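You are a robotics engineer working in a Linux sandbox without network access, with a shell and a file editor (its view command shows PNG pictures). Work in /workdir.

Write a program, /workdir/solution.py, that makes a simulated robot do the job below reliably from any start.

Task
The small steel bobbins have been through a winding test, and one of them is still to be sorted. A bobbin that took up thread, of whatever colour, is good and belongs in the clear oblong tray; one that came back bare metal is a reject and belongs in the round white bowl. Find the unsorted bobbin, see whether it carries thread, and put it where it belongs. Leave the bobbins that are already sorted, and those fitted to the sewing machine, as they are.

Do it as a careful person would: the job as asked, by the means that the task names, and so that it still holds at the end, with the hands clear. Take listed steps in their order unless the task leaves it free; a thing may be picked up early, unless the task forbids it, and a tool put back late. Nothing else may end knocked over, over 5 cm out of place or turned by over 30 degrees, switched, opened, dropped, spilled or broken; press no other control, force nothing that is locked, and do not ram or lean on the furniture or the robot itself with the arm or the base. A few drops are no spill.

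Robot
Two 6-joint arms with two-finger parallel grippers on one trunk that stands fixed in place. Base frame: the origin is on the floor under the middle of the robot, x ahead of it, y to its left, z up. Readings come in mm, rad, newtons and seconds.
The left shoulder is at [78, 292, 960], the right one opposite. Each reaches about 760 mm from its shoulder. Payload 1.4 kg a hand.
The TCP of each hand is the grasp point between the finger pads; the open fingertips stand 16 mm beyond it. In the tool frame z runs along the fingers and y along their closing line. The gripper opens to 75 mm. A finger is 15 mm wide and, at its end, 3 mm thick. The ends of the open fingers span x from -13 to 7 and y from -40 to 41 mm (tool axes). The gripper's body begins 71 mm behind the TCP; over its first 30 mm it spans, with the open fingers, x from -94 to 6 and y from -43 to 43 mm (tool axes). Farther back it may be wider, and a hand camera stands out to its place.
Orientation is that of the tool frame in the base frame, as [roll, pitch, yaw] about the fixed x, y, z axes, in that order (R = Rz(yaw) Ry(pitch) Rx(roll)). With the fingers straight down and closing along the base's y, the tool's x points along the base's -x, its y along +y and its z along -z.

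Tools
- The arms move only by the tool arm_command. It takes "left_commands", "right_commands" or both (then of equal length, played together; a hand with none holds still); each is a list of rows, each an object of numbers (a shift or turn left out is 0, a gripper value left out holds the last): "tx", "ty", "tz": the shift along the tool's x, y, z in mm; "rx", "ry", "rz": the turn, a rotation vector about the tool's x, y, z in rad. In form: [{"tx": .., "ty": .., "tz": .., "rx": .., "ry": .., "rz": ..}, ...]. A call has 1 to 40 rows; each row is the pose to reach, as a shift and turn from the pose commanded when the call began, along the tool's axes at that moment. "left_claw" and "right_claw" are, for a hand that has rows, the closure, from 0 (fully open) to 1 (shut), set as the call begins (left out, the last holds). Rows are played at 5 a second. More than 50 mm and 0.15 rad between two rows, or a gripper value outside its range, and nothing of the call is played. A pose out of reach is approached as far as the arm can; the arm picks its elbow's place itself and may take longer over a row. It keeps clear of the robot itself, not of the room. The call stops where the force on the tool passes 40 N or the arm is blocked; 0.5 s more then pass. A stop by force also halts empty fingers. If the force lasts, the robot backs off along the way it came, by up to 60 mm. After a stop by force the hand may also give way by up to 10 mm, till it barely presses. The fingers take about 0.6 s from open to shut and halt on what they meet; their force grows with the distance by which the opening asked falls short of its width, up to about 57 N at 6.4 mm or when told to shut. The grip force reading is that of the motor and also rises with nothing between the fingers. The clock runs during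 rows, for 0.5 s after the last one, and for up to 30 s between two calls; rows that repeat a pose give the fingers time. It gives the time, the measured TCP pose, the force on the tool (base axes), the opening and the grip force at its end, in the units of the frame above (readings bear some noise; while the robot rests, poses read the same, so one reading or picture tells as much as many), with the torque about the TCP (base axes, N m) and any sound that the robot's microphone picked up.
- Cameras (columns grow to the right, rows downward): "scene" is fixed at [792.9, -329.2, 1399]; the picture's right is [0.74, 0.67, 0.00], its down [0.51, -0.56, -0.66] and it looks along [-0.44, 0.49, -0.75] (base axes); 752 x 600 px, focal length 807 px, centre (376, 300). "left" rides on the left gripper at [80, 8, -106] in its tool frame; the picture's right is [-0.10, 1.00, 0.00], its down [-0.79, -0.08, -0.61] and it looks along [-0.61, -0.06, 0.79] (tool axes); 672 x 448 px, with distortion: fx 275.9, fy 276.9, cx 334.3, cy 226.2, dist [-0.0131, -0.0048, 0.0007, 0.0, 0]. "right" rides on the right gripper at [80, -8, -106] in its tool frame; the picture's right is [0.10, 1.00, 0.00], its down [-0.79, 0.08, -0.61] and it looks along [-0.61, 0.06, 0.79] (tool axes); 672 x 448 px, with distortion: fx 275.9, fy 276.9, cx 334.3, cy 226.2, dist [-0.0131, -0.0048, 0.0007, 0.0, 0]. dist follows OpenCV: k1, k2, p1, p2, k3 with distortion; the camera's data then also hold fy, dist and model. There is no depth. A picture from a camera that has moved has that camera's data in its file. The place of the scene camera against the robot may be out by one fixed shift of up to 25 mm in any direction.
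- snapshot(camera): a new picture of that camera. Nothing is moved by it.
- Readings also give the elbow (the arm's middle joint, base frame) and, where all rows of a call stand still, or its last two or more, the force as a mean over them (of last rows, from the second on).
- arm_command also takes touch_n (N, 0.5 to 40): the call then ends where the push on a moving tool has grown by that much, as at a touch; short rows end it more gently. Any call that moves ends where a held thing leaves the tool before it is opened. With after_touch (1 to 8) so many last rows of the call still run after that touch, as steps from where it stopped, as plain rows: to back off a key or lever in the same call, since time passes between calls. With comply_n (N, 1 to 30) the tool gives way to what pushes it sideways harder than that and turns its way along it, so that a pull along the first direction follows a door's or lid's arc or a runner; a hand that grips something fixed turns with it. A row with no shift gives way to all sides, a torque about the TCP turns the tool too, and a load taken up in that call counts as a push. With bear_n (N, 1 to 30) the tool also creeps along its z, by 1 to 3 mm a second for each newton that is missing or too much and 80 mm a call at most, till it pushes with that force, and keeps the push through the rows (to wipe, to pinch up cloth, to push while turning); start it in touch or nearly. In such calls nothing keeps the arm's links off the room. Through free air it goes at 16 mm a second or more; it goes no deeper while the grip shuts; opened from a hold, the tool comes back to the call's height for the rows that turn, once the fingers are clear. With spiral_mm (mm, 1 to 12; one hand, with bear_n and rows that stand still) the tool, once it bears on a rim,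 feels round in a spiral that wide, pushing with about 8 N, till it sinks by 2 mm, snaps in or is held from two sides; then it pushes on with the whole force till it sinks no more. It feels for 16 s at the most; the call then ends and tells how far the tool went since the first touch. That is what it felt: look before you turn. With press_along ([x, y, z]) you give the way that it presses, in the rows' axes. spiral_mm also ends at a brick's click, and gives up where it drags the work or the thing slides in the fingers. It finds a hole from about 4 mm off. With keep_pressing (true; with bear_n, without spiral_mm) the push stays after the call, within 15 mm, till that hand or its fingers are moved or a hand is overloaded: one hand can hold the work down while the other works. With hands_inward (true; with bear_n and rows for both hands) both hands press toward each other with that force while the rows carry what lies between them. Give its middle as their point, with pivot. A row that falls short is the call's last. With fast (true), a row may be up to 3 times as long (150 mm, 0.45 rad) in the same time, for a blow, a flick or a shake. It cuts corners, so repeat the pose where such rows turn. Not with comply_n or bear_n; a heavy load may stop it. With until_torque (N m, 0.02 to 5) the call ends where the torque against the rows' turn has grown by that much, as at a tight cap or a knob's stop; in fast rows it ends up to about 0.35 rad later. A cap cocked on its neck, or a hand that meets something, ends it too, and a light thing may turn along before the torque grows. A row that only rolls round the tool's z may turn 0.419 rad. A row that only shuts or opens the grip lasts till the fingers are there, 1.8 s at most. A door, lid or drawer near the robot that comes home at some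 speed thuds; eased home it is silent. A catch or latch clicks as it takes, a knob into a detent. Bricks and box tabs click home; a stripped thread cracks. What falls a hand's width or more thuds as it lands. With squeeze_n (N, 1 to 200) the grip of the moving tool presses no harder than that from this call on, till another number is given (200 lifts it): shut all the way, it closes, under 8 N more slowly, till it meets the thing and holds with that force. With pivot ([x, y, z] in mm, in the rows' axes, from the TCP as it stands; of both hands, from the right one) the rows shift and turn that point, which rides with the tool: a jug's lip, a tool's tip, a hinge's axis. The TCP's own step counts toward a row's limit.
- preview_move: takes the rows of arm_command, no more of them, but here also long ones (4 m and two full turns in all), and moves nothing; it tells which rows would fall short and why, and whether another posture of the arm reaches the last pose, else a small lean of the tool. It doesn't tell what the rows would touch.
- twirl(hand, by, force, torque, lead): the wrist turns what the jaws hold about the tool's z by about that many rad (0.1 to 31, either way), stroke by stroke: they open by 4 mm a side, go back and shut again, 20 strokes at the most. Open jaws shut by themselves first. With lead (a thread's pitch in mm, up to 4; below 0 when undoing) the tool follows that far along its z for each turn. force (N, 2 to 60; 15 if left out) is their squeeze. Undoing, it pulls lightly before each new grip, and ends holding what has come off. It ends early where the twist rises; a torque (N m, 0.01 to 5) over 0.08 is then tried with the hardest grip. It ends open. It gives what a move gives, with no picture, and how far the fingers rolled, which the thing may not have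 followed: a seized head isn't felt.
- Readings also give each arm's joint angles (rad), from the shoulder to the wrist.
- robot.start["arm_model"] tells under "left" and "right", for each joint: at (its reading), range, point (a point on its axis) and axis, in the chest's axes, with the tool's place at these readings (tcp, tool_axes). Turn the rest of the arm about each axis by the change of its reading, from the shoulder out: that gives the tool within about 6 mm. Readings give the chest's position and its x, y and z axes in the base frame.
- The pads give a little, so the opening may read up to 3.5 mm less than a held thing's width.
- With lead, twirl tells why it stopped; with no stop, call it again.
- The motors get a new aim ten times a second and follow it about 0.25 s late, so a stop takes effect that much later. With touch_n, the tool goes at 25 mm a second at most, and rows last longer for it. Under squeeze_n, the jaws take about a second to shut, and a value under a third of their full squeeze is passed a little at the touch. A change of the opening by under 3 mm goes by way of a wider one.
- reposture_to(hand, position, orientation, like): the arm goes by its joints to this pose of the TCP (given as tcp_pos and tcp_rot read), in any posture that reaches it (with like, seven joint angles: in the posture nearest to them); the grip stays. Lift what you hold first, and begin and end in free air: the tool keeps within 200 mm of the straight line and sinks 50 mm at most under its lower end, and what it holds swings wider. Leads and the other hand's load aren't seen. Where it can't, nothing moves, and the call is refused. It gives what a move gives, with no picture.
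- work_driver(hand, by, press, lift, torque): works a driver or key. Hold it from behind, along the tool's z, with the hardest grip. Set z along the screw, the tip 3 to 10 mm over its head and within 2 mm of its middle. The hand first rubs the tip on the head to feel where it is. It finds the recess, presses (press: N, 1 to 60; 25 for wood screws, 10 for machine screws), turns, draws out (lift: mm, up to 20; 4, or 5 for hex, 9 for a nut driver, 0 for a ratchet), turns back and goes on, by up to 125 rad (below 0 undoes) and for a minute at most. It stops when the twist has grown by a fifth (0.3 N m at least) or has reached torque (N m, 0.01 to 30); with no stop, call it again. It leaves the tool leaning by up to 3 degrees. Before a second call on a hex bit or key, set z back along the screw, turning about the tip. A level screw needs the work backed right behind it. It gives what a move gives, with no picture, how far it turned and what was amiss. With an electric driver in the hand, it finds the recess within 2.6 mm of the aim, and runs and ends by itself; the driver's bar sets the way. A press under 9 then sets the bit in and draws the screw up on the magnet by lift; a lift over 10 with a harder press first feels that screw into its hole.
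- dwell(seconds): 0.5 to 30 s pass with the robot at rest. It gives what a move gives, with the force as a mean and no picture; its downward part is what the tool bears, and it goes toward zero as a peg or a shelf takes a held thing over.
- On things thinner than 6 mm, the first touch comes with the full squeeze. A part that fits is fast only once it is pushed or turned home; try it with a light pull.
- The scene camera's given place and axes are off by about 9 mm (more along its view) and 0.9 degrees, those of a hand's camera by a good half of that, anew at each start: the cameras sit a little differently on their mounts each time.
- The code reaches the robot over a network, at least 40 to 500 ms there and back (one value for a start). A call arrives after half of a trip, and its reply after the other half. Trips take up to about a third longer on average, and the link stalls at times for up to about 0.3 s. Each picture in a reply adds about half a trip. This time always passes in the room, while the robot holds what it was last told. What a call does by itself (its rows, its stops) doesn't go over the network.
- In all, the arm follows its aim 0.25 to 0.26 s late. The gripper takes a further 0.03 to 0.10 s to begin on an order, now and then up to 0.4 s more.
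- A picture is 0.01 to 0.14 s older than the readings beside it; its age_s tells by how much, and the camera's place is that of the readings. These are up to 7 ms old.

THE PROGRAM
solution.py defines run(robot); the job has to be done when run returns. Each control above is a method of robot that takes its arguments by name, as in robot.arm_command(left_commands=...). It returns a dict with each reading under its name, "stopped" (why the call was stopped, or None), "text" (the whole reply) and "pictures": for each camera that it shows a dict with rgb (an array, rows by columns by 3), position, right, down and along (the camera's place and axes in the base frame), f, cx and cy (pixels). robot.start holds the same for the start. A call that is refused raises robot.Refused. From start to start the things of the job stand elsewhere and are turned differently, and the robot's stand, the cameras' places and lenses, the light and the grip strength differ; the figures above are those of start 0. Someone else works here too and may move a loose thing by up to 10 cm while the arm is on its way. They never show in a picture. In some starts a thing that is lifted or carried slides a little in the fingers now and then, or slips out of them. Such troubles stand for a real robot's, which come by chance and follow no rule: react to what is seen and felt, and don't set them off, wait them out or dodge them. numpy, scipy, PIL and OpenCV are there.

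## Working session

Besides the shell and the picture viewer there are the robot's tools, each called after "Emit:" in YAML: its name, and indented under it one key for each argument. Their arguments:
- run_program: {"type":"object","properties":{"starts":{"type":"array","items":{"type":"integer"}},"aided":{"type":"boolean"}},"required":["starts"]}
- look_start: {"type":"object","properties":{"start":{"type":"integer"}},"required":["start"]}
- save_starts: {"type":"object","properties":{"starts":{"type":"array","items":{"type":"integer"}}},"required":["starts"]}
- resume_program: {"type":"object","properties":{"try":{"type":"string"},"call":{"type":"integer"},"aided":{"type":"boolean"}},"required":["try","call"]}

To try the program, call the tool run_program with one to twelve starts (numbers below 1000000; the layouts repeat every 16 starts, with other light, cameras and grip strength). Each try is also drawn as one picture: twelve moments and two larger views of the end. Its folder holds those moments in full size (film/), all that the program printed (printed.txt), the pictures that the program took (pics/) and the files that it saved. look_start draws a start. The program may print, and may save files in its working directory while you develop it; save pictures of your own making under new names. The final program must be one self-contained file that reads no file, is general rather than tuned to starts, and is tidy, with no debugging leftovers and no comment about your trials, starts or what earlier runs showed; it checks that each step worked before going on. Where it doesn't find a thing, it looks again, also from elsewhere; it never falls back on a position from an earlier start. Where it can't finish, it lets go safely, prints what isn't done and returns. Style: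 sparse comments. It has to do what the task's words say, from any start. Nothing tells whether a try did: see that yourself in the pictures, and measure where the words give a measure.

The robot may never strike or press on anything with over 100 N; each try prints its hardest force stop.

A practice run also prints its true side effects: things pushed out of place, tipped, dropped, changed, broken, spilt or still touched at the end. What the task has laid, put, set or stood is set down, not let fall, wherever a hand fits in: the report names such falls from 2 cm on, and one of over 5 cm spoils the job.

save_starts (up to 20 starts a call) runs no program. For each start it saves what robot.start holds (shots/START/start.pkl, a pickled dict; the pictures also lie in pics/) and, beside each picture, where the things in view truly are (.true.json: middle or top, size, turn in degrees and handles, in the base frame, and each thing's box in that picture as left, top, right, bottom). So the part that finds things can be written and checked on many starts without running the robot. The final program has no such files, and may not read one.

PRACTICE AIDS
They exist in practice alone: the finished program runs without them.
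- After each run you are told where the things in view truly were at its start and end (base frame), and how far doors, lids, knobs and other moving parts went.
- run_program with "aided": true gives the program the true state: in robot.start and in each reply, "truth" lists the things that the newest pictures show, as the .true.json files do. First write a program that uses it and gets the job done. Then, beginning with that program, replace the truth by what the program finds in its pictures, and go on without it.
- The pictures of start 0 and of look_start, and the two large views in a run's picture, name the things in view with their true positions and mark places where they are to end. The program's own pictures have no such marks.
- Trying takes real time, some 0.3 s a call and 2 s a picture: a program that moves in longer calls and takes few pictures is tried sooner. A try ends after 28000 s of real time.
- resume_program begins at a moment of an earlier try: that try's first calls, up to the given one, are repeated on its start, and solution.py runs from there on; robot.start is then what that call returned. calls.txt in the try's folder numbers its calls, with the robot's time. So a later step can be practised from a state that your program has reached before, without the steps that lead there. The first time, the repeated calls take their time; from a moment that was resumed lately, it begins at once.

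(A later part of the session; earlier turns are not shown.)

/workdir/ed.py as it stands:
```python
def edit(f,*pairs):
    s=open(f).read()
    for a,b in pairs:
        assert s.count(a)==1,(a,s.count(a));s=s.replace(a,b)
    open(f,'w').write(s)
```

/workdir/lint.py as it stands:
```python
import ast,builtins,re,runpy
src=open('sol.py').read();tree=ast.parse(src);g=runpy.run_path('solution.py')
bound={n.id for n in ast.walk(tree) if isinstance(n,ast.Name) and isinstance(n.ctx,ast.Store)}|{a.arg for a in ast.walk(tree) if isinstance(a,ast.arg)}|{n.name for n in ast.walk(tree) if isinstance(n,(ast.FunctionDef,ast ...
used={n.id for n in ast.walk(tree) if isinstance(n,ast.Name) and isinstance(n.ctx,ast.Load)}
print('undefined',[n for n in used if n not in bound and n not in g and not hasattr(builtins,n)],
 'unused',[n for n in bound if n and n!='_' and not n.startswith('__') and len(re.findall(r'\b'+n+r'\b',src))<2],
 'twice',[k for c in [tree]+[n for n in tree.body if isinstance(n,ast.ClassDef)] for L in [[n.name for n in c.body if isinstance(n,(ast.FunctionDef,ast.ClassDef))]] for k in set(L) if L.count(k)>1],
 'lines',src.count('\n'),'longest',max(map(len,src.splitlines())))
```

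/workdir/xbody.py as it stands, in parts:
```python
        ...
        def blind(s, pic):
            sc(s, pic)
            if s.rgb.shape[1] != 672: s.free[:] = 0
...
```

```bash
cd /workdir && cat dbg.py && ls runs/019_start116 runs/019_start116/pics && cat runs/019_start116/full.txt | head -80
```

```text
import pickle, time
_run = run
class Proxy:
    def __init__(s, robot):
        s._r = robot; s.start = robot.start; s.Refused = robot.Refused; s.n = 0
    def snapshot(s, camera):
        r = s._r.snapshot(camera=camera); s.n += 1
        print(f"  #{s.n} snap {camera}")
        return r
    def arm_command(s, **k):
        r = s._r.arm_command(**k); s.n += 1
        h = 'left' if 'left_commands' in k else 'right'
        extra = [f"{a}: {r[a]}" for a in r if not a.startswith(('left_', 'right_', 'chest', 'left joints', 'right joints')) and a not in ('text', 't', 'stopped', 'pictures', 'truth')]
        print(f"  #{s.n} {h[0]} t{r['t']} pos{r[h+'_tcp_pos']} F{r[h+'_force']} o{r[h+'_opening']}", r['stopped'] or '', *extra, 'OUT OF REACH' if 'out of reach' in r['text'] else '', end='')
        return r
    def __getattr__(s, a): return getattr(s._r, a)
def _look(f):
    def g(*a, **k):
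        r = f(*a, **k)
        if r is not None: print("   fit", f.__name__, r.centre.round(1), r.axis.round(3), round(r.match, 2), r.core)
        return r
    return g
Job.track = _look(Job.track); Job.loose_bobbin = _look(Job.loose_bobbin)
_mv = Arm.move
def _move(s, pos, *a, **k):
    try: return _mv(s, pos, *a, **k)
    finally: print(" err", (s.pos - pos).round(1), "tilt", round(s.tilt()))
Arm.move = _move
_gr = Arm.grip
def _grip(s, o):
    try: return _gr(s, o)
    finally: print(" grip", o)
Arm.grip = _grip
_ex = examine
def examine(view, point, axis=UP, ranges=WIDE_RANGES, slack=7.0):
    f = _ex(view, point, axis, ranges, slack)
    if ranges is CLOSE_RANGES: print("      close", (f.centre - point).round(1), round(f.match, 2))
    return f
_fd = Vessel.find
def _find(s, *a, **k):
    r = _fd(s, *a, **k)
    print("   find", s.name, *((s.centre.round(1), s.axis[:2].round(2), s.floor().round(1)) if r else ('-',)))
    return r
Vessel.find = _find
_te = thread_evidence
def thread_evidence(fit):
    e = _te(fit); print("   evidence", round(e, 2)); return e
def _say(cls, name):
    f = getattr(cls, name)
    def g(*a, **k):
        print(">", name); return f(*a, **k)
    setattr(cls, name, g)
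for _n in ("grasp", "deliver", "relay", "arrived", "let_go", "prepare_tray"): _say(Job, _n)
_say(Arm, "set_down")
def run(robot):
    import io, contextlib, traceback
    buf = io.StringIO()
    with contextlib.redirect_stdout(buf):
        try: _run(Proxy(robot))
        except Exception: print("CRASH", traceback.format_exc())
    open("full.txt", "w").write(buf.getvalue())
    print(" | ".join(l for l in buf.getvalue().splitlines() if l.startswith(("Look", "Done", "Not", "CRASH", "The ", "While"))))
runs/019_start116:
calls.txt
film
film.png
full.txt
pics
printed.txt
solution.py

runs/019_start116/pics:
000_left.json
000_left.png
000_right.json
000_right.png
000_scene.json
000_scene.png
004_right.json
004_right.png
007_right.json
007_right.png
009_right.json
009_right.png
012_right.json
012_right.png
014_right.json
014_right.png
018_right.json
018_right.png
021_right.json
021_right.png
027_right.json
027_right.png
030_right.json
030_right.png
041_right.json
041_right.png
   find bowl [ 535.  -100.   794.8] [-0.03  0.01] [ 535.9 -100.2  757.8]
   find bowl [ 536.8 -103.5  791.7] [-0.03  0.01] [ 537.8 -103.8  754.7]
   fit loose_bobbin [343.1  35.1 754.4] [-0.006 -0.006  1.   ] 0.82 3.45
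  #1 l t6.9 pos[270.4, 361.4, 969.9] F[1.6, -1.2, 0.1] o75.1   err [ 0.4  1.4 -0.1] tilt 5
  #2 r t10.5 pos[314.1, 3.6, 879.6] F[1.3, 1.4, 1.8] o74.9   err [0.1 1.7 5.1] tilt 22
  #3 snap right
   find bowl [579.2 -85.3 800.1] [-0.15 -0.01] [584.6 -85.  763.5]
   fit loose_bobbin [352.1  42.3 759.8] [-0.076  0.008  0.997] 0.86 3.45
  #4 r t14.8 pos[349.1, 37.8, 826.4] F[-2.9, -2.9, 0.6] o74.9   err [-0.6 -1.7 -2.2] tilt 26
  #5 snap right
      close [-8.  -4.5 -8.8] 0.03
Looking again: the bobbin is no longer where it was
> let_go
  #6 r t17.6 pos[349.5, 37.6, 867.4] F[-0.4, 0.3, -2.8] o74.9   err [ 0.4 -0.2 -2.6] tilt 26
  #7 snap right
   find bowl -
   fit loose_bobbin [422.8 -19.3 765.8] [-0.079  0.02   0.997] 0.87 3.45
  #8 r t22.5 pos[390.1, -50.8, 874.2] F[1.9, 1.2, -0.7] o74.9   err [ 1.4 -0.6 -0.2] tilt 26
  #9 snap right
   find bowl [547.2 -98.2 806.6] [-0.08  0.05] [ 550.3 -100.1  769.8]
   fit loose_bobbin [419.5 -25.9 759.5] [-0.065  0.035  0.997] 0.9 3.45
  #10 r t26.8 pos[418.9, -25.5, 828.7] F[-3.5, -3.0, -0.3] o74.9   err [1.4 1.9 0.4] tilt 22
  #11 snap right
      close [-4.6  2.5 -2.1] 0.9
   fit track [414.9 -23.4 757.4] [-0.067  0.033  0.997] 0.9 3.45
  #12 r t30.8 pos[419.6, -24.5, 829.1] F[-1.9, -1.5, -0.1] o41.9   grip 42.0
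  #13 r t32.5 pos[411.0, -25.8, 789.1] F[0.3, -0.9, 1.9] o41.9   err [-1.9 -0.9 -2. ] tilt 22
  #14 snap right
      close [-3.1  2.   0.6] 0.9
   fit track [411.7 -21.3 758. ] [-0.074  0.039  0.997] 0.9 3.45
   evidence -1.18
   evidence -1.2
> grasp
  #15 r t37.9 pos[409.1, -23.2, 772.9] F[-0.7, -1.5, 3.7] o42.1   err [-0.6 -0.3  1.1] tilt 22
  #16 snap right
      close [-1.3  0.8  0.6] 0.8
   fit track [410.4 -20.6 758.6] [-0.067  0.034  0.997] 0.8 3.45
  #17 r t41.0 pos[410.0, -24.0, 772.5] F[-1.1, -1.4, 3.2] o19.5    #18 r t42.2 pos[410.0, -24.0, 772.5] F[-2.7, -1.8, 2.1] o19.5   grip 0.0
  #19 r t44.5 pos[409.2, -21.7, 831.8] F[0.2, -0.6, -1.5] o19.5   err [ 0.9  0.5 -1.1] tilt 22
> deliver
  #20 r t47.3 pos[546.7, -101.1, 834.3] F[-6.4, -3.1, -1.0] o19.5   err [-1.1 -0.   1.4] tilt 22
  #21 snap right
   find bowl [ 538.5 -107.5  792. ] [-0.1   0.03] [ 542.2 -108.5  755.2]
  #22 r t50.0 pos[536.5, -110.0, 813.3] F[6.4, 2.4, -1.3] o19.5   err [-3.2 -0.5 -5.8] tilt 22
  #23 snap right
   find bowl [ 537.6 -105.2  794.4] [-0.05  0.07] [ 539.5 -108.   757.5]
> set_down
  #24 r t52.7 pos[536.7, -107.5, 784.6] F[1.1, 0.4, 1.6] o19.5   err [-0.3  1.5 -0.9] tilt 22
  #25 r t54.0 pos[536.3, -107.9, 782.9] F[-1.7, -0.5, 1.7] o19.5   err [-0.4 -0.4  1.8] tilt 22
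  #26 r t55.3 pos[537.0, -107.4, 781.1] F[0.2, -0.4, 0.9] o19.5   err [0.7 0.5 1.7] tilt 22
  #27 r t56.7 pos[537.8, -107.8, 780.5] F[-6.2, -1.1, 0.5] o19.5   err [ 0.8 -0.4  2.9] tilt 22
  #28 r t58.0 pos[540.3, -107.2, 778.9] F[-6.0, -1.9, 0.0] o19.5   err [2.5 0.6 3.4] tilt 22
  #29 r t59.3 pos[541.3, -107.3, 778.6] F[-0.6, 0.7, 0.8] o19.5   err [ 1.3 -0.1  3.2] tilt 22
  #30 r t60.6 pos[541.2, -107.3, 778.5] F[-2.9, -0.9, 1.0] o27.6   grip 27.0
  #31 r t62.8 pos[541.9, -107.9, 848.6] F[0.5, 0.5, -1.4] o27.6   err [ 0.7 -0.6  0.1] tilt 22
> arrived
  #32 snap right
      close [ 4.8 -3.7 -2.3] 0.69
   find bowl [ 539.3 -107.9  792.1] [-0.11  0.01] [ 543.5 -108.3  755.4]
Done: the bobbin is in the bowl.
  #33 r t66.2 pos[541.7, -108.0, 881.5] F[-1.3, -0.2, -1.8] o27.6   err [-0.2 -0.1  1.5] tilt 22
  #34 r t70.0 pos[273.8, -362.3, 973.6] F[2.3, 0.4, 0.3] o27.6   err [ 3.8 -2.3  3.6] tilt 5
```

```bash
cd /workdir && cat mkx.py xbody.py rl.py tile.py
```

```text
import sys,os
from mont import load
from tr import truth
tab={}
for a in sys.argv[1:]:
    i,v=a.split(':');i=int(i)
    T=truth(i)
    tab[tuple(round(x) for x in load(i)['left_tcp_pos'][:2])+tuple(round(x) for x in load(i)['pictures']['scene']['position'])]=(v,{k:t.get('centre') for k,t in T.items() if k in('thimble','marking chalk')})
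open('x.py','w').write("\nTAB="+repr(tab)+"\n"+open('xbody.py').read())
os.system('sh mk.sh x.py 2>/dev/null >/dev/null')
_run2 = run
def run(robot):
    global thread_evidence
    key = np.r_[robot.start['left_tcp_pos'][:2], robot.start['pictures']['scene']['position']]
    var, things = TAB[min(TAB, key=lambda k: np.abs(key - k).sum())]
    print("VARIANT", var)
    done = []
    def drop(arm):
        load, arm.load = arm.load, None
        arm.grip(30.0); arm.grip(0.0); arm.load = load
        arm.go(arm.pos)
    if 'wound' in var:
        te = thread_evidence
        thread_evidence = lambda f: abs(te(f))
    if var in ('thimble', 'marking chalk', 'chalk'):
        sb = Job.seek_bobbin
        def fake(s, views):
            if not done:
                done.append(1); return np.array(things['thimble' if var == 'thimble' else 'marking chalk'], float), UP
            return sb(s, views)
        Job.seek_bobbin = fake
    if var == 'noscene':
        sc = View.__init__
        def blind(s, pic):
            sc(s, pic)
            if s.rgb.shape[1] != 672: s.free[:] = 0
        View.__init__ = blind
    if var in ('slip', 'rims', 'slipbowl', 'sliprim'):
        dl = Job.deliver
        def fake(s, arm):
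            if not done:
                done.append(1)
                if var == 'slip':
                    arm.go(np.r_[0.6 * arm.pos[:2] + 0.4 * s.bowl.centre[:2], arm.pos[2]]); drop(arm)
                if var in ('slipbowl', 'sliprim'):
                    fl = s.bowl.floor(); rot = plan_release(arm.side, fl, least_tilt=32)[1]
                    arm.go(arm.over(np.r_[fl[:2], s.origin[2]], rot, CARRY), rot); s.bowl.find(arm.look(), s.bowl.centre)
                    fl = s.bowl.floor() + [0, 30 if var == 'slipbowl' else 52, 0]
                    arm.go(arm.over(np.r_[fl[:2], s.origin[2]], rot, CARRY), rot); drop(arm)
                if var == 'rims':
                    spot = np.array([520, s.origin[1], s.origin[2]])
                    arm.rise(130)
                    rot = stance(arm.side, spot, 72, roll=80)
                    arm.go(arm.over(spot, rot, 110), rot)
                    arm.go(arm.over(spot, rot, 42), rot)
                    load, arm.load = arm.load, None
                    arm.grip(45.0); arm.rise(150); arm.go(arm.pos, stance(arm.side, spot, 25)); arm.grip(0.0); arm.load = load
                    arm.go(arm.pos)
            return dl(s, arm)
        Job.deliver = fake
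    _run2(robot)
"""replay helper: views of a run with tcp pose and opening"""
import cv2,json,glob,re,pickle,sys
exec(open('sol.py').read())
from tile import tile
S0=pickle.load(open('shots/0/start.pkl','rb'))
def mount(side):
    p=S0['pictures'][side];R=Rotation.from_euler('xyz',S0[side+'_tcp_rot']).as_matrix()
    return (np.array(p['position'])-S0[side+'_tcp_pos'])@R, np.array([p['right'],p['down'],p['along']])@R
def views(run):
    files=[f for f in sorted(glob.glob(f'runs/{run}/pics/*.png'))]
    log=open(f'runs/{run}/full.txt').read().splitlines()
    op={'left':75.,'right':75.};snaps=[];since=[]
    for k,l in enumerate(log):
        m=re.match(r'\s+#(\d+) ([lr]) t.* o(-?[\d.]+)',l)
        if m: op['left' if m[2]=='l' else 'right']=float(m[3])
        m=re.match(r'\s+#(\d+) snap (\w+)',l)
        if m: snaps.append((int(m[1]),m[2],op.get(m[2]),log[k+1:k+3]))
    seq=[(0,f.split('_')[-1][:-4],75.,[]) for f in files[:3]]+snaps
    arms={}
    for s in ('left','right'):
        a=Arm.__new__(Arm);a.side=s;a.camera_offsets=[];a.load=None;arms[s]=a
    for f,(n,cam,o,after) in zip(files,seq):
        assert cam in f,(f,cam)
        pic=json.load(open(f[:-4]+'.json'));pic['rgb']=cv2.imread(f)[:,:,::-1].copy()
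        if cam=='scene': yield n,cam,None,View(pic),after;continue
        a=arms[cam];t,A=mount(cam)
        a.rot=np.array([pic['right'],pic['down'],pic['along']]).T@A;a.pos=np.array(pic['position'])-a.rot@t;a.opening=o
        yield n,cam,copy.copy(a),a.look(pic),after
def crop(v,p,r=60,z=3,mask=True,fit=None):
    im=v.rgb.astype(np.uint8)[:,:,::-1].copy()
    if mask: im[...,0]=np.where(v.free>0,im[...,0],160)
    uv=v.pixel(p);c=np.round(uv)
    im=cv2.resize(cv2.getRectSubPix(im,(2*r+1,2*r+1),tuple(c)),None,fx=z,fy=z,interpolation=cv2.INTER_CUBIC)
    if fit:
        a,b=across(fit.axis);t=np.linspace(0,2*np.pi,24)
        for h in(-1,1):
            for q in v.pixel(fit.centre+h*5.5*fit.axis+BOBBIN_R*(np.outer(np.cos(t),a)+np.outer(np.sin(t),b))):
                cv2.circle(im,tuple(((q-c+r+.5)*z).astype(int).tolist()),1,(0,255,0),-1)
    return im
import sys,cv2,numpy as np
def tile(ims,cols,out,scale=1.0):
    ims=[cv2.resize(i,None,fx=scale,fy=scale,interpolation=cv2.INTER_AREA if scale<1 else cv2.INTER_CUBIC) if scale!=1 else i for i in ims]
    H=max(i.shape[0] for i in ims);W=max(i.shape[1] for i in ims)
    rows=(len(ims)+cols-1)//cols
    c=np.zeros((rows*H,cols*W,3),np.uint8)
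    for k,i in enumerate(ims): c[k//cols*H:k//cols*H+i.shape[0],k%cols*W:k%cols*W+i.shape[1]]=i
    cv2.imwrite(out,c)
if __name__=='__main__':
    ims=[]
    for f in sys.argv[3:]:
        i=cv2.imread(f);cv2.putText(i,f.split('/')[-1][:-4],(5,20),0,.6,(0,0,255),2);ims.append(i)
    tile(ims,int(sys.argv[1]),'v/t.png',float(sys.argv[2]))
```

```bash
cd /workdir && for s in 118 120 121; do echo "== $s"; grep -n -E "fit loose|close|Looking|Done" runs/019_start$s/full.txt | head -14; done; python3 tile.py 3 0.7 runs/019_start116/pics/004_right.png runs/019_start116/pics/007_right.png runs/019_start116/pics/009_right.png
```

```text
== 118
3:   fit loose_bobbin [371.1 147.5 751.8] [-0.006  0.01   1.   ] 0.83 3.45
8:   fit loose_bobbin [349.5 161.5 760.1] [ 0.005 -0.027  1.   ] 0.87 3.45
11:      close [-2.6 -0.9  0.6] 0.9
16:      close [-4.5 -9.7 -2.5] 0.06
17:Looking again: the bobbin is no longer where it was
22:   fit loose_bobbin [435.9 162.6 760.1] [ 0.009 -0.039  0.999] 0.87 3.45
26:   fit loose_bobbin [438.9 164.7 761.1] [ 0.009 -0.029  1.   ] 0.9 3.45
29:      close [-4.8  0.4  0.1] 0.92
36:      close [ 0.9 -1.3  1.6] 0.91
43:      close [ 1.4 -2.1 -1.2] 0.85
65:      close [ 1.8  2.3 -0.1] 0.77
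67:Done: the bobbin is in the bowl.
== 120
3:   fit loose_bobbin [501.8  87.1 837.1] [-0.026  0.14   0.99 ] 0.6 3.45
8:   fit loose_bobbin [481.9 140.2 758.1] [-0.008  0.     1.   ] 0.89 3.45
11:      close [ 0.8 -2.3 -2.5] 0.89
16:      close [ 23.9  -4.1 -24.8] 0.01
17:Looking again: the bobbin is no longer where it was
24:   fit loose_bobbin [442.2 148.4 797.2] [-0.029  0.044  0.999] 0.64 3.45
28:   fit loose_bobbin [428.8 176.3 755.4] [-0.003 -0.003  1.   ] 0.88 3.45
31:      close [-2.7 -1.8 -0.4] 0.89
36:      close [-1.8  0.3  0.9] 0.84
43:      close [-1.5  0.7  1. ] 0.71
63:      close [ 1.7 -2.9  0.1] 0.71
65:Done: the bobbin is in the bowl.
== 121
3:   fit loose_bobbin [504.4  61.  756.6] [-0.01 -0.01  1.  ] 0.82 3.45
8:   fit loose_bobbin [494.3  59.9 751.6] [0.03  0.022 0.999] 0.73 3.45
11:      close [0.  0.1 2.9] 0.88
18:      close [  9.9  18.  -41.9] -0.02
19:Looking again: the bobbin is no longer where it was
24:   fit loose_bobbin [529.2 148.7 751.9] [0.021 0.01  1.   ] 0.73 3.45
30:   fit loose_bobbin [533.2 138.1 757.2] [-0.021  0.049  0.999] 0.86 3.45
33:      close [-2.2  4.8 -0.5] 0.9
38:      close [-1.4  3.9  1.2] 0.81
45:      close [-1.4  0.9  0.6] 0.74
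64:   fit loose_bobbin [521.6  -3.2 758.1] [-0.027  0.046  0.999] 0.86 3.45
69:   fit loose_bobbin [516.7  11.2 749.9] [0.026 0.014 1.   ] 0.79 3.45
72:      close [ 0.1 -0.3  3. ] 0.9
77:      close [ 1.7 -1.6  0.5] 0.89
```

View /workdir/v/t.png

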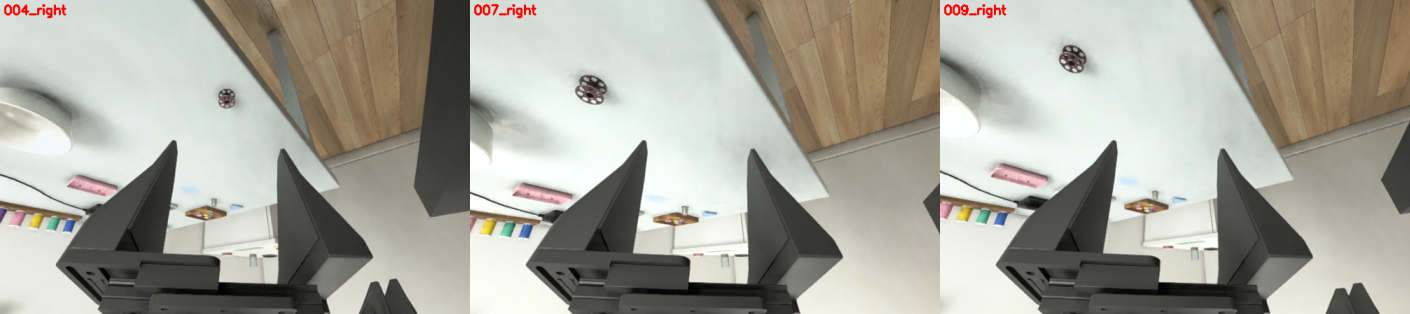

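View /workdir/runs/019_start116/film.png

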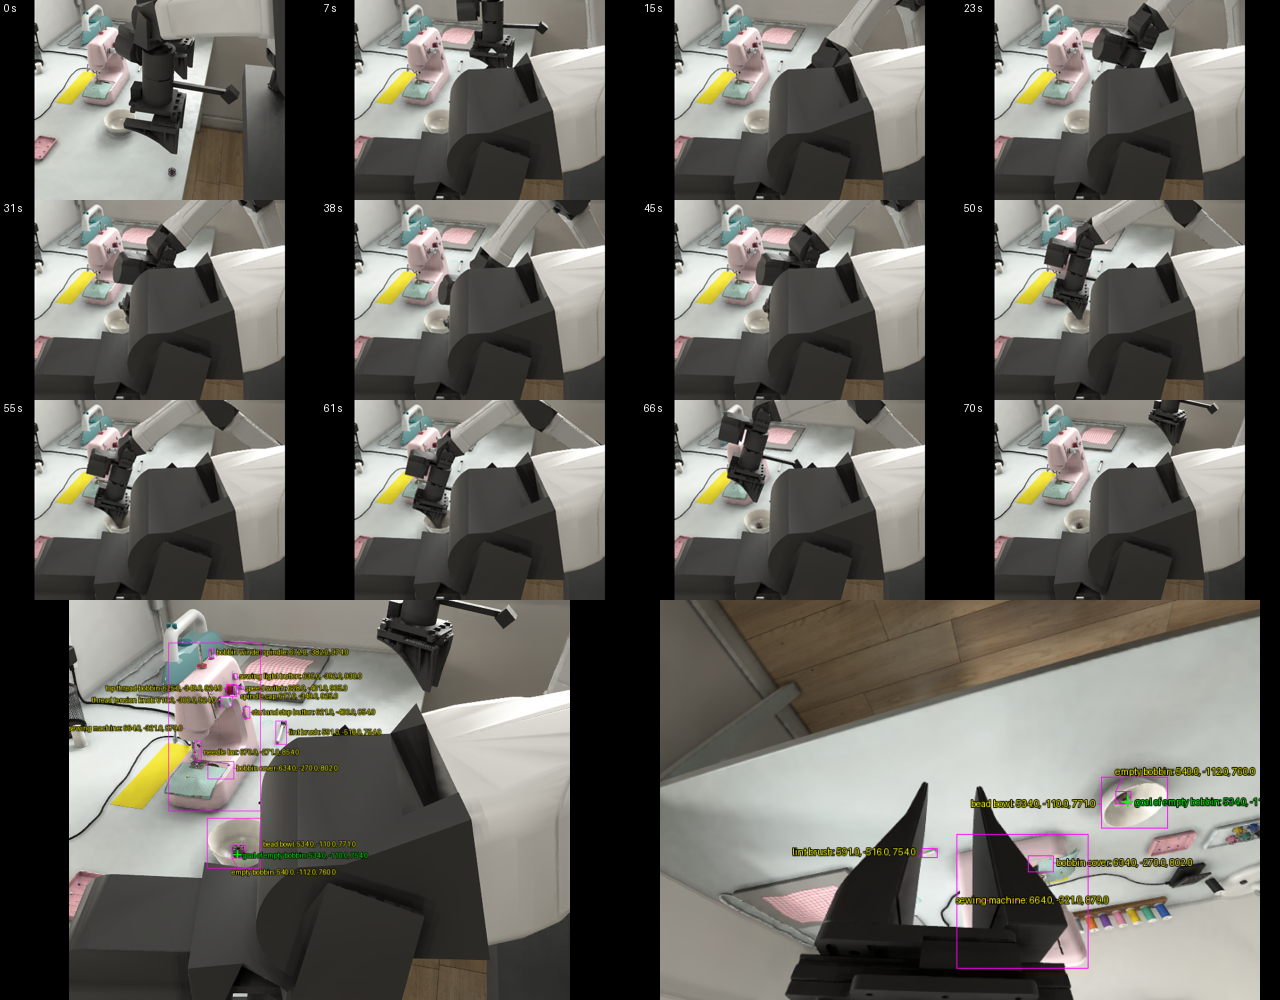

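```bash
cd /workdir && L=""; for s in 118 120 121; do L="$L $(ls runs/019_start$s/pics/*.png | grep -v 000_ | sed -n 2,4p | tr '\n' ' ')"; done; echo $L; python3 tile.py 3 0.6 $L
```

```text
runs/019_start118/pics/007_right.png runs/019_start118/pics/011_right.png runs/019_start118/pics/013_right.png runs/019_start120/pics/007_left.png runs/019_start120/pics/011_left.png runs/019_start120/pics/014_left.png runs/019_start121/pics/007_right.png runs/019_start121/pics/013_right.png runs/019_start121/pics/016_right.png
```

View /workdir/v/t.png

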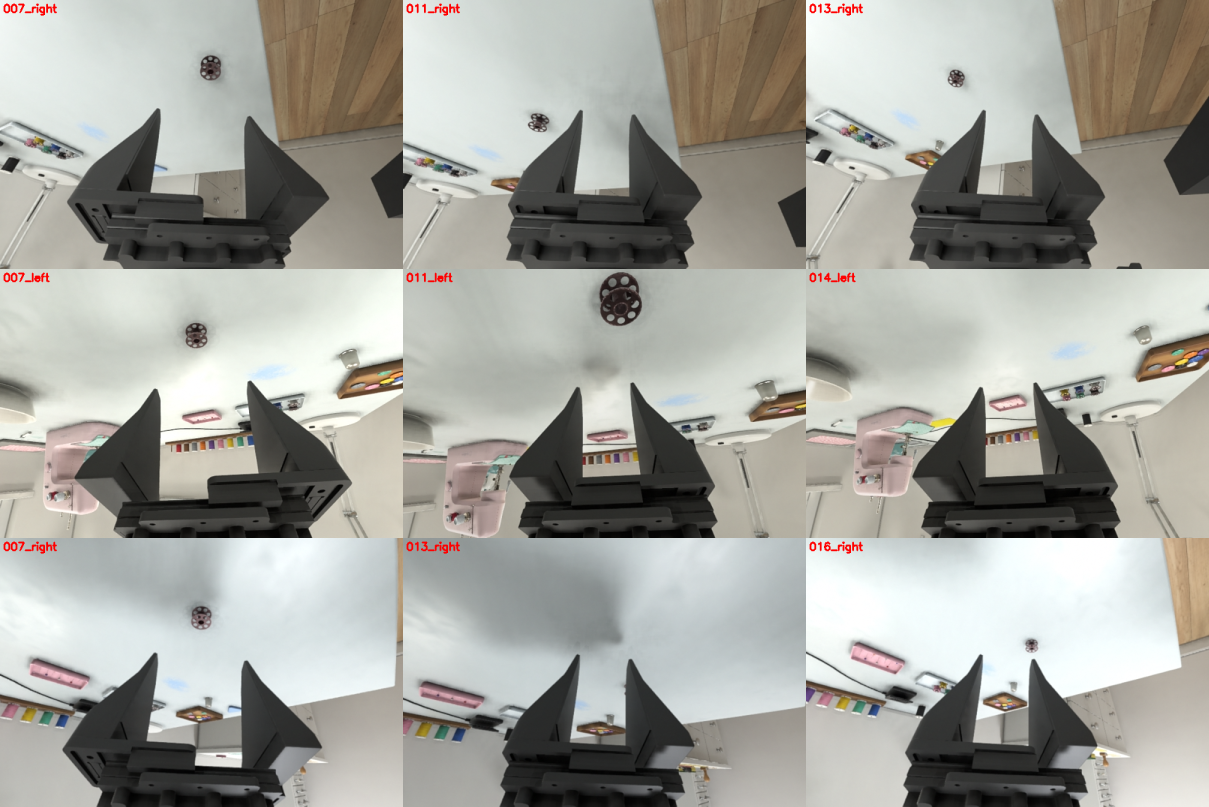

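```bash
cd /workdir && python3 - <<'E'
from ed import edit
edit('xbody.py',("""        def blind(s, pic):
            sc(s, pic)""","""        def blind(s, pic, hand=None):
            sc(s, pic, hand)"""))
E
python3 mkx.py 2:wound 1:slip 9:rims 12:sliprim 16:slipbowl 8:noscene 6:thimble 4:wound && python3 -c "import ast;ast.parse(open('solution.py').read());print('ok')" && tail -3 solution.py && python3 lint.py
```

```text
ok
            return dl(s, arm)
        Job.deliver = fake
    _run2(robot)
undefined [] unused [] twice [] lines 1116 longest 115
```

Emit:
run_program:
  starts: [2,1,9,12,16,8,6,4]
  aided: true

```text
start 2: the program ran to its end; ended at 137 s after 48 calls; force stops 0; side effects: none; picture: runs/020_start2/film.png
truly, at the start (base frame, mm): empty bobbin middle [429.0, -9.0, 756.0], turned -170.0 degrees; bead bowl top [479.0, -158.0, 754.0], turned -126.0 degrees; bead bowl middle [479.0, -158.0, 771.0], turned -126.0 degrees; thread tension knob middle [616.0, -350.0, 924.0], turned to 135.0 degrees (shut 0.0, open 270.0); spindle cap middle [617.0, -399.0, 925.0], turned -90.0 degrees; top thread bobbin middle [625.0, -399.0, 924.0], turned -90.0 degrees; dotted fabric piece middle [661.0, -286.0, 802.0]; floral fabric piece middle [662.0, -285.0, 800.0]; thimble middle [600.0, 240.0, 760.0], turned -90.0 degrees; sewing light button middle [634.0, -442.0, 930.0], slid to -0.0 (shut 0.0, open 2.0)
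truly, at the end (base frame, mm): empty bobbin middle [739.0, 81.0, 760.0], turned -101.0 degrees; bead bowl top [479.0, -158.0, 754.0], turned -126.0 degrees; bead bowl middle [479.0, -158.0, 771.0], turned -126.0 degrees; start and stop button middle [621.0, -450.0, 854.0], slid to -0.0 (shut 0.0, open 2.0); sewing machine middle [664.0, -371.0, 879.0], turned -90.0 degrees
truly, parts that move: thread tension knob turns from 0 (shut) to 270 (open) degrees: 135 at the start, 135 to 135 on the way, 135 at the end; sewing light button slides from 0 (shut) to 2 (open) mm: -0 at the start, -0 to -0 on the way, -0 at the end; speed switch slides from 0 (shut) to 10 (open) mm: 0 at the start, 0 to 0 on the way, 0 at the end; start and stop button slides from 0 (shut) to 2 (open) mm: -0 at the start, -0 to -0 on the way, -0 at the end; bobbin cover slides from 0 (shut) to 34 (open) mm: 0 at the start, 0 to 0 on the way, 0 at the end; needle bar slides from 0 (shut) to 15 (open) mm: 0.1 at the start, 0.1 to 0.1 on the way, 0.1 at the end; presser foot slides from 0 (shut) to 7 (open) mm: 0.5 at the start, 0.5 to 0.5 on the way, 0.5 at the end; presser foot lever turns from 0 (shut) to 75 (open) degrees: -0 at the start, -0 to -0 on the way, -0 at the end
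VARIANT wound
Done: the bobbin is in the tray.

start 1: the program ran to its end; ended at 241 s after 107 calls; force stops 0; side effects: none; picture: runs/020_start1/film.png
truly, at the start (base frame, mm): empty bobbin middle [536.0, 70.0, 756.0], turned 95.0 degrees; bead bowl top [591.0, -23.0, 754.0], turned 16.0 degrees; bead bowl middle [591.0, -23.0, 771.0], turned 16.0 degrees; thread tension knob middle [666.0, -300.0, 924.0], turned to 135.0 degrees (shut 0.0, open 270.0); spindle cap middle [667.0, -349.0, 925.0], turned -90.0 degrees; top thread bobbin middle [675.0, -349.0, 924.0], turned -90.0 degrees; bobbin cover middle [684.0, -270.0, 802.0], slid to 0.0 (shut 0.0, open 34.0); dotted fabric piece middle [711.0, -236.0, 802.0]; floral fabric piece middle [712.0, -235.0, 800.0]
truly, at the end (base frame, mm): empty bobbin middle [607.0, -37.0, 760.0], turned 77.0 degrees; bead bowl top [612.0, -36.0, 754.0], turned -3.0 degrees; start and stop button middle [671.0, -400.0, 854.0], slid to -0.0 (shut 0.0, open 2.0)
truly, parts that move: thread tension knob turns from 0 (shut) to 270 (open) degrees: 135 at the start, 135 to 135 on the way, 135 at the end; bobbin cover slides from 0 (shut) to 34 (open) mm: 0 at the start, 0 to 0 on the way, 0 at the end; speed switch slides from 0 (shut) to 10 (open) mm: 0 at the start, 0 to 0 on the way, 0 at the end; sewing light button slides from 0 (shut) to 2 (open) mm: -0 at the start, -0 to -0 on the way, -0 at the end; start and stop button slides from 0 (shut) to 2 (open) mm: -0 at the start, -0 to -0 on the way, -0 at the end; presser foot slides from 0 (shut) to 7 (open) mm: 0.5 at the start, 0.5 to 0.5 on the way, 0.5 at the end; presser foot lever turns from 0 (shut) to 75 (open) degrees: -0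 at the start, -0 to -0 on the way, -0 at the end; needle bar slides from 0 (shut) to 15 (open) mm: 0.1 at the start, 0.1 to 0.1 on the way, 0.1 at the end
VARIANT slip
Looking again: the bobbin slipped out | Looking again: the bobbin is no longer where it was | Looking again: the bobbin is no longer where it was | Done: the bobbin is in the bowl.

start 9: the program ran to its end; ended at 101 s after 51 calls; force stops 0; side effects: none; picture: runs/020_start9/film.png
truly, at the start (base frame, mm): empty bobbin middle [495.0, 60.0, 756.0], turned -64.0 degrees; bead bowl top [428.0, -225.0, 754.0], turned 132.0 degrees; bead bowl middle [428.0, -225.0, 771.0], turned 132.0 degrees; bobbin cover middle [684.0, -320.0, 802.0], slid to 0.0 (shut 0.0, open 34.0); needle bar middle [720.0, -321.0, 854.0], slid to 0.1 (shut 0.0, open 15.0); dotted fabric piece middle [711.0, -286.0, 802.0]; floral fabric piece middle [712.0, -285.0, 800.0]; sewing machine middle [714.0, -371.0, 879.0], turned -90.0 degrees; presser foot middle [725.0, -321.0, 820.0], slid to 0.5 (shut 0.0, open 7.0); bobbin winder spindle middle [722.0, -432.0, 974.0], turned to -0.0 degrees (shut 0.0, open 360.0); presser foot lever middle [758.0, -323.0, 859.0], turned to -0.0 degrees (shut 0.0, open 75.0); handwheel middle [716.0, -493.0, 908.0], turned to -0.0 degrees (shut 0.0, open 360.0); lint brush middle [641.0, -566.0, 754.0], turned -82.0 degrees
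truly, at the end (base frame, mm): empty bobbin middle [427.0, -226.0, 760.0], turned 180.0 degrees; bead bowl top [429.0, -225.0, 754.0], turned 132.0 degrees; bead bowl middle [429.0, -225.0, 771.0], turned 132.0 degrees; marking chalk middle [648.0, 331.0, 753.0], turned -70.0 degrees
truly, parts that move: bobbin cover slides from 0 (shut) to 34 (open) mm: 0 at the start, 0 to 0 on the way, 0 at the end; needle bar slides from 0 (shut) to 15 (open) mm: 0.1 at the start, 0.1 to 0.1 on the way, 0.1 at the end; presser foot slides from 0 (shut) to 7 (open) mm: 0.5 at the start, 0.5 to 0.5 on the way, 0.5 at the end; bobbin winder spindle turns from 0 (shut) to 360 (open) degrees: -0 at the start, -0 to -0 on the way, -0 at the end; presser foot lever turns from 0 (shut) to 75 (open) degrees: -0 at the start, -0 to -0 on the way, -0 at the end; handwheel turns from 0 (shut) to 360 (open) degrees: -0 at the start, -0 to -0 on the way, -0 at the end; thread tension knob turns from 0 (shut) to 270 (open) degrees: 135 at the start, 135 to 135 on the way, 135 at the end; start and stop button slides from 0 (shut) to 2 (open) mm: -0 at the start, -0 to -0 on the way, -0 at the end
VARIANT rims
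Looking again: the bobbin slipped out | Done: the bobbin is in the bowl.

start 12: the program ran to its end; ended at 275 s after 116 calls; force stops 0; side effects: none; picture: runs/020_start12/film.png
truly, at the start (base frame, mm): empty bobbin middle [472.0, 2.0, 756.0], turned 129.0 degrees; bead bowl top [407.0, -148.0, 754.0], turned 77.0 degrees; bead bowl middle [407.0, -148.0, 771.0], turned 77.0 degrees; thread tension knob middle [666.0, -350.0, 924.0], turned to 135.0 degrees (shut 0.0, open 270.0)
truly, at the end (base frame, mm): empty bobbin middle [415.0, -78.0, 756.0], turned -150.0 degrees; bead bowl top [407.0, -148.0, 754.0], turned 77.0 degrees; bead bowl middle [407.0, -148.0, 771.0], turned 77.0 degrees; thread tension knob middle [666.0, -350.0, 924.0], turned to 135.0 degrees (shut 0.0, open 270.0); spindle cap middle [667.0, -399.0, 925.0], turned -90.0 degrees; top thread bobbin middle [675.0, -399.0, 924.0], turned -90.0 degrees; speed switch middle [678.0, -451.0, 905.0], slid to 0.0 (shut 0.0, open 10.0); sewing light button middle [684.0, -442.0, 930.0], slid to -0.0 (shut 0.0, open 2.0); start and stop button middle [671.0, -450.0, 854.0], slid to -0.0 (shut 0.0, open 2.0); marking chalk middle [648.0, 331.0, 753.0], turned -70.0 degrees; bobbin cover middle [684.0, -320.0, 802.0], slid to 0.0 (shut 0.0, open 34.0)
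truly, parts that move: thread tension knob turns from 0 (shut) to 270 (open) degrees: 135 at the start, 135 to 135 on the way, 135 at the end; bobbin cover slides from 0 (shut) to 34 (open) mm: 0 at the start, 0 to 0 on the way, 0 at the end; needle bar slides from 0 (shut) to 15 (open) mm: 0.1 at the start, 0.1 to 0.1 on the way, 0.1 at the end; presser foot slides from 0 (shut) to 7 (open) mm: 0.5 at the start, 0.5 to 0.5 on the way, 0.5 at the end; start and stop button slides from 0 (shut) to 2 (open) mm: -0 at the start, -0 to -0 on the way, -0 at the end; thread take-up lever turns from 0 (shut) to 60 (open) degrees: 0 at the start, 0 to 0 on the way, 0 at the end; presser foot lever turns from 0 (shut) to 75 (open) degrees: -0 at the start, -0 to -0 on the way, -0 at the end; speed switch slides from 0 (shut) to 10 (open) mm: 0 at the start, 0 to 0 on the way, 0 at the end
VARIANT sliprim
Looking again: the bobbin is no longer where it was | Looking again: the bobbin slipped out | Looking again: no bobbin under the hand | Looking again: no bobbin under the hand | Looking again: no bobbin under the hand | Looking again: no bobbin under the hand | Looking again: no bobbin under the hand | Looking again: no bobbin under the hand | Not done: the unsorted bobbin was not found

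start 16: the program ran to its end; ended at 75 s after 31 calls; force stops 0; side effects: none; picture: runs/020_start16/film.png
truly, at the start (base frame, mm): empty bobbin middle [428.0, 101.0, 756.0], turned -45.0 degrees; bead bowl top [576.0, -81.0, 754.0], turned 51.0 degrees; bead bowl middle [576.0, -81.0, 771.0], turned 51.0 degrees; thread tension knob middle [666.0, -300.0, 924.0], turned to 135.0 degrees (shut 0.0, open 270.0); thread take-up lever middle [688.0, -283.0, 942.0], turned to 0.0 degrees (shut 0.0, open 60.0); spindle cap middle [667.0, -349.0, 925.0], turned -90.0 degrees; top thread bobbin middle [675.0, -349.0, 924.0], turned -90.0 degrees; bobbin cover middle [684.0, -270.0, 802.0], slid to 0.0 (shut 0.0, open 34.0); thimble middle [650.0, 290.0, 760.0], turned -90.0 degrees; dotted fabric piece middle [711.0, -236.0, 802.0]; needle bar middle [720.0, -271.0, 854.0], slid to 0.1 (shut 0.0, open 15.0); floral fabric piece middle [712.0, -235.0, 800.0]; sewing light button middle [685.0, -392.0, 930.0], slid to -0.0 (shut 0.0, open 2.0); speed switch middle [678.0, -401.0, 905.0], slid to 0.0 (shut 0.0, open 10.0); presser foot middle [725.0, -271.0, 820.0], slid to 0.5 (shut 0.0, open 7.0); start and stop button middle [671.0, -400.0, 854.0], slid to -0.0 (shut 0.0, open 2.0)
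truly, at the end (base frame, mm): empty bobbin middle [573.0, -91.0, 760.0], turned -39.0 degrees; bead bowl top [576.0, -81.0, 754.0], turned 51.0 degrees; thread tension knob middle [666.0, -300.0, 924.0], turned to 135.0 degrees (shut 0.0, open 270.0); start and stop button middle [671.0, -400.0, 854.0], slid to -0.0 (shut 0.0, open 2.0); thread take-up lever middle [688.0, -283.0, 942.0], turned to 0.0 degrees (shut 0.0, open 60.0); marking chalk middle [648.0, 381.0, 753.0], turned -70.0 degrees; thimble middle [650.0, 290.0, 760.0], turned -90.0 degrees
truly, parts that move: thread tension knob turns from 0 (shut) to 270 (open) degrees: 135 at the start, 135 to 135 on the way, 135 at the end; thread take-up lever turns from 0 (shut) to 60 (open) degrees: 0 at the start, 0 to 0 on the way, 0 at the end; bobbin cover slides from 0 (shut) to 34 (open) mm: 0 at the start, 0 to 0 on the way, 0 at the end; needle bar slides from 0 (shut) to 15 (open) mm: 0.1 at the start, 0.1 to 0.1 on the way, 0.1 at the end; sewing light button slides from 0 (shut) to 2 (open) mm: -0 at the start, -0 to -0 on the way, -0 at the end; speed switch slides from 0 (shut) to 10 (open) mm: 0 at the start, 0 to 0 on the way, 0 at the end; presser foot slides from 0 (shut) to 7 (open) mm: 0.5 at the start, 0.5 to 0.5 on the way, 0.5 at the end; start and stop button slides from 0 (shut) to 2 (open) mm: -0 at the start, -0 to -0 on the way, -0 at the end
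VARIANT slipbowl
Looking again: the bobbin slipped out | Done: the bobbin is in the bowl.

start 8: the program ran to its end; ended at 95 s after 42 calls; force stops 0; side effects: none; picture: runs/020_start8/film.png
truly, at the start (base frame, mm): empty bobbin middle [481.0, 141.0, 756.0], turned 12.0 degrees; bead bowl top [437.0, -167.0, 754.0], turned 72.0 degrees; bead bowl middle [437.0, -167.0, 771.0], turned 72.0 degrees; thread tension knob middle [616.0, -300.0, 924.0], turned to 135.0 degrees (shut 0.0, open 270.0); spindle cap middle [617.0, -349.0, 925.0], turned -90.0 degrees; top thread bobbin middle [625.0, -349.0, 924.0], turned -90.0 degrees; thimble middle [600.0, 290.0, 760.0], turned -90.0 degrees; bobbin cover middle [634.0, -270.0, 802.0], slid to 0.0 (shut 0.0, open 34.0); sewing light button middle [635.0, -392.0, 930.0], slid to -0.0 (shut 0.0, open 2.0); needle bar middle [670.0, -271.0, 854.0], slid to 0.1 (shut 0.0, open 15.0); speed switch middle [628.0, -401.0, 905.0], slid to 0.0 (shut 0.0, open 10.0); dotted fabric piece middle [661.0, -236.0, 802.0]; floral fabric piece middle [662.0, -235.0, 800.0]; start and stop button middle [621.0, -400.0, 854.0], slid to -0.0 (shut 0.0, open 2.0); marking chalk middle [598.0, 381.0, 753.0], turned -70.0 degrees; bobbin winder spindle middle [672.0, -382.0, 974.0], turned to -0.0 degrees (shut 0.0, open 360.0)
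truly, at the end (base frame, mm): empty bobbin middle [439.0, -164.0, 760.0], turned -13.0 degrees; bead bowl top [437.0, -167.0, 754.0], turned 72.0 degrees; bead bowl middle [437.0, -167.0, 771.0], turned 72.0 degrees; spindle cap middle [617.0, -349.0, 925.0], turned -90.0 degrees; thread tension knob middle [616.0, -300.0, 924.0], turned to 135.0 degrees (shut 0.0, open 270.0); top thread bobbin middle [625.0, -349.0, 924.0], turned -90.0 degrees; speed switch middle [628.0, -401.0, 905.0], slid to 0.0 (shut 0.0, open 10.0); start and stop button middle [621.0, -400.0, 854.0], slid to -0.0 (shut 0.0, open 2.0); marking chalk middle [598.0, 381.0, 753.0], turned -70.0 degrees; thimble middle [600.0, 290.0, 760.0], turned -90.0 degrees; bobbin winder spindle middle [672.0, -382.0, 974.0], turned to -0.0 degrees (shut 0.0, open 360.0); bobbin cover middle [634.0, -270.0, 802.0], slid to 0.0 (shut 0.0, open 34.0); sewing machine middle [664.0, -321.0, 879.0], turned -90.0 degrees; lint brush middle [591.0, -516.0, 754.0], turned -82.0 degrees; needle bar middle [670.0, -271.0, 854.0], slid to 0.1 (shut 0.0, open 15.0); presser foot middle [675.0, -271.0, 820.0], slid to 0.5 (shut 0.0, open 7.0)
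truly, parts that move: thread tension knob turns from 0 (shut) to 270 (open) degrees: 135 at the start, 135 to 135 on the way, 135 at the end; bobbin cover slides from 0 (shut) to 34 (open) mm: 0 at the start, 0 to 0 on the way, 0 at the end; sewing light button slides from 0 (shut) to 2 (open) mm: -0 at the start, -0 to -0 on the way, -0 at the end; needle bar slides from 0 (shut) to 15 (open) mm: 0.1 at the start, 0.1 to 0.1 on the way, 0.1 at the end; speed switch slides from 0 (shut) to 10 (open) mm: 0 at the start, 0 to 0 on the way, 0 at the end; start and stop button slides from 0 (shut) to 2 (open) mm: -0 at the start, -0 to -0 on the way, -0 at the end; bobbin winder spindle turns from 0 (shut) to 360 (open) degrees: -0 at the start, -0 to -0 on the way, -0 at the end; handwheel turns from 0 (shut) to 360 (open) degrees: -0 at the start, -0 to -0 on the way, -0 at the end
VARIANT noscene
Looking again: the bobbin is no longer where it was | Done: the bobbin is in the bowl.

start 6: the program ran to its end; ended at 70 s after 31 calls; force stops 0; side effects: none; picture: runs/020_start6/film.png
truly, at the start (base frame, mm): empty bobbin middle [352.0, 151.0, 756.0], turned 149.0 degrees; bead bowl top [428.0, -192.0, 754.0], turned -52.0 degrees; bead bowl middle [428.0, -192.0, 771.0], turned -52.0 degrees; marking chalk middle [598.0, 381.0, 753.0], turned -70.0 degrees; thimble middle [600.0, 290.0, 760.0], turned -90.0 degrees; bobbin cover middle [634.0, -270.0, 802.0], slid to 0.0 (shut 0.0, open 34.0); green sewing button middle [676.0, 354.0, 755.0], turned -32.0 degrees; purple sewing button middle [696.0, 395.0, 755.0], turned -66.0 degrees; needle bar middle [670.0, -271.0, 854.0], slid to 0.1 (shut 0.0, open 15.0); orange sewing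 button middle [696.0, 378.0, 755.0], turned -6.0 degrees; dotted fabric piece middle [661.0, -236.0, 802.0]; floral fabric piece middle [662.0, -235.0, 800.0]; button tray middle [700.0, 360.0, 757.0], turned -90.0 degrees; blue sewing button middle [716.0, 393.0, 755.0], turned -43.0 degrees; presser foot middle [675.0, -271.0, 820.0], slid to 0.5 (shut 0.0, open 7.0); bobbin winder spindle middle [672.0, -382.0, 974.0], turned to -0.0 degrees (shut 0.0, open 360.0)
truly, at the end (base frame, mm): empty bobbin middle [422.0, -189.0, 760.0], turned 107.0 degrees; bead bowl top [428.0, -189.0, 754.0], turned -51.0 degrees; bead bowl middle [428.0, -189.0, 771.0], turned -51.0 degrees; start and stop button middle [621.0, -400.0, 854.0], slid to -0.0 (shut 0.0, open 2.0); marking chalk middle [598.0, 381.0, 753.0], turned -70.0 degrees; thimble middle [600.0, 290.0, 760.0], turned -90.0 degrees; sewing machine middle [664.0, -321.0, 879.0], turned -90.0 degrees; lint brush middle [591.0, -516.0, 754.0], turned -82.0 degrees; dotted fabric piece middle [661.0, -236.0, 802.0]; floral fabric piece middle [662.0, -235.0, 800.0]
truly, parts that move: bobbin cover slides from 0 (shut) to 34 (open) mm: 0 at the start, 0 to 0 on the way, 0 at the end; needle bar slides from 0 (shut) to 15 (open) mm: 0.1 at the start, 0.1 to 0.1 on the way, 0.1 at the end; presser foot slides from 0 (shut) to 7 (open) mm: 0.5 at the start, 0.5 to 0.5 on the way, 0.5 at the end; bobbin winder spindle turns from 0 (shut) to 360 (open) degrees: -0 at the start, -0 to -0 on the way, -0 at the end; thread tension knob turns from 0 (shut) to 270 (open) degrees: 135 at the start, 135 to 135 on the way, 135 at the end; start and stop button slides from 0 (shut) to 2 (open) mm: -0 at the start, -0 to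 -0 on the way, -0 at the end; speed switch slides from 0 (shut) to 10 (open) mm: 0 at the start, 0 to 0 on the way, 0 at the end; sewing light button slides from 0 (shut) to 2 (open) mm: -0 at the start, -0 to -0 on the way, -0 at the end
VARIANT thimble
Looking again: no bobbin under the hand | Done: the bobbin is in the bowl.

start 4: the program ran to its end; ended at 157 s after 57 calls; force stops 0; side effects: none; picture: runs/020_start4/film.png
truly, at the start (base frame, mm): empty bobbin middle [340.0, 29.0, 756.0], turned -100.0 degrees; bead bowl top [534.0, -110.0, 754.0], turned 172.0 degrees; bead bowl middle [534.0, -110.0, 771.0], turned 172.0 degrees; thread tension knob middle [616.0, -300.0, 924.0], turned to 135.0 degrees (shut 0.0, open 270.0); spindle cap middle [617.0, -349.0, 925.0], turned -90.0 degrees; top thread bobbin middle [625.0, -349.0, 924.0], turned -90.0 degrees; bobbin cover middle [634.0, -270.0, 802.0], slid to 0.0 (shut 0.0, open 34.0); dotted fabric piece middle [661.0, -236.0, 802.0]; sewing light button middle [635.0, -392.0, 930.0], slid to -0.0 (shut 0.0, open 2.0); floral fabric piece middle [662.0, -235.0, 800.0]; start and stop button middle [621.0, -400.0, 854.0], slid to -0.0 (shut 0.0, open 2.0); bobbin winder spindle middle [672.0, -382.0, 974.0], turned to -0.0 degrees (shut 0.0, open 360.0); sewing machine middle [664.0, -321.0, 879.0], turned -90.0 degrees
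truly, at the end (base frame, mm): empty bobbin middle [737.0, 137.0, 760.0], turned -26.0 degrees; bead bowl top [534.0, -110.0, 754.0], turned 172.0 degrees; start and stop button middle [621.0, -400.0, 854.0], slid to -0.0 (shut 0.0, open 2.0); bobbin cover middle [634.0, -270.0, 802.0], slid to 0.0 (shut 0.0, open 34.0); bead bowl middle [534.0, -110.0, 771.0], turned 172.0 degrees; sewing machine middle [664.0, -321.0, 879.0], turned -90.0 degrees; lint brush middle [591.0, -516.0, 754.0], turned -82.0 degrees; dotted fabric piece middle [661.0, -236.0, 802.0]; floral fabric piece middle [662.0, -235.0, 800.0]
truly, parts that move: thread tension knob turns from 0 (shut) to 270 (open) degrees: 135 at the start, 135 to 135 on the way, 135 at the end; bobbin cover slides from 0 (shut) to 34 (open) mm: 0 at the start, 0 to 0 on the way, 0 at the end; sewing light button slides from 0 (shut) to 2 (open) mm: -0 at the start, -0 to -0 on the way, -0 at the end; start and stop button slides from 0 (shut) to 2 (open) mm: -0 at the start, -0 to -0 on the way, -0 at the end; bobbin winder spindle turns from 0 (shut) to 360 (open) degrees: -0 at the start, -0 to -0 on the way, -0 at the end; speed switch slides from 0 (shut) to 10 (open) mm: 0 at the start, 0 to 0 on the way, 0 at the end; needle bar slides from 0 (shut) to 15 (open) mm: 0.1 at the start, 0.1 to 0.1 on the way, 0.1 at the end; presser foot slides from 0 (shut) to 7 (open) mm: 0.5 at the start, 0.5 to 0.5 on the way, 0.5 at the end
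VARIANT wound
Looking again: the bobbin is no longer where it was | Done: the bobbin is in the tray.
```

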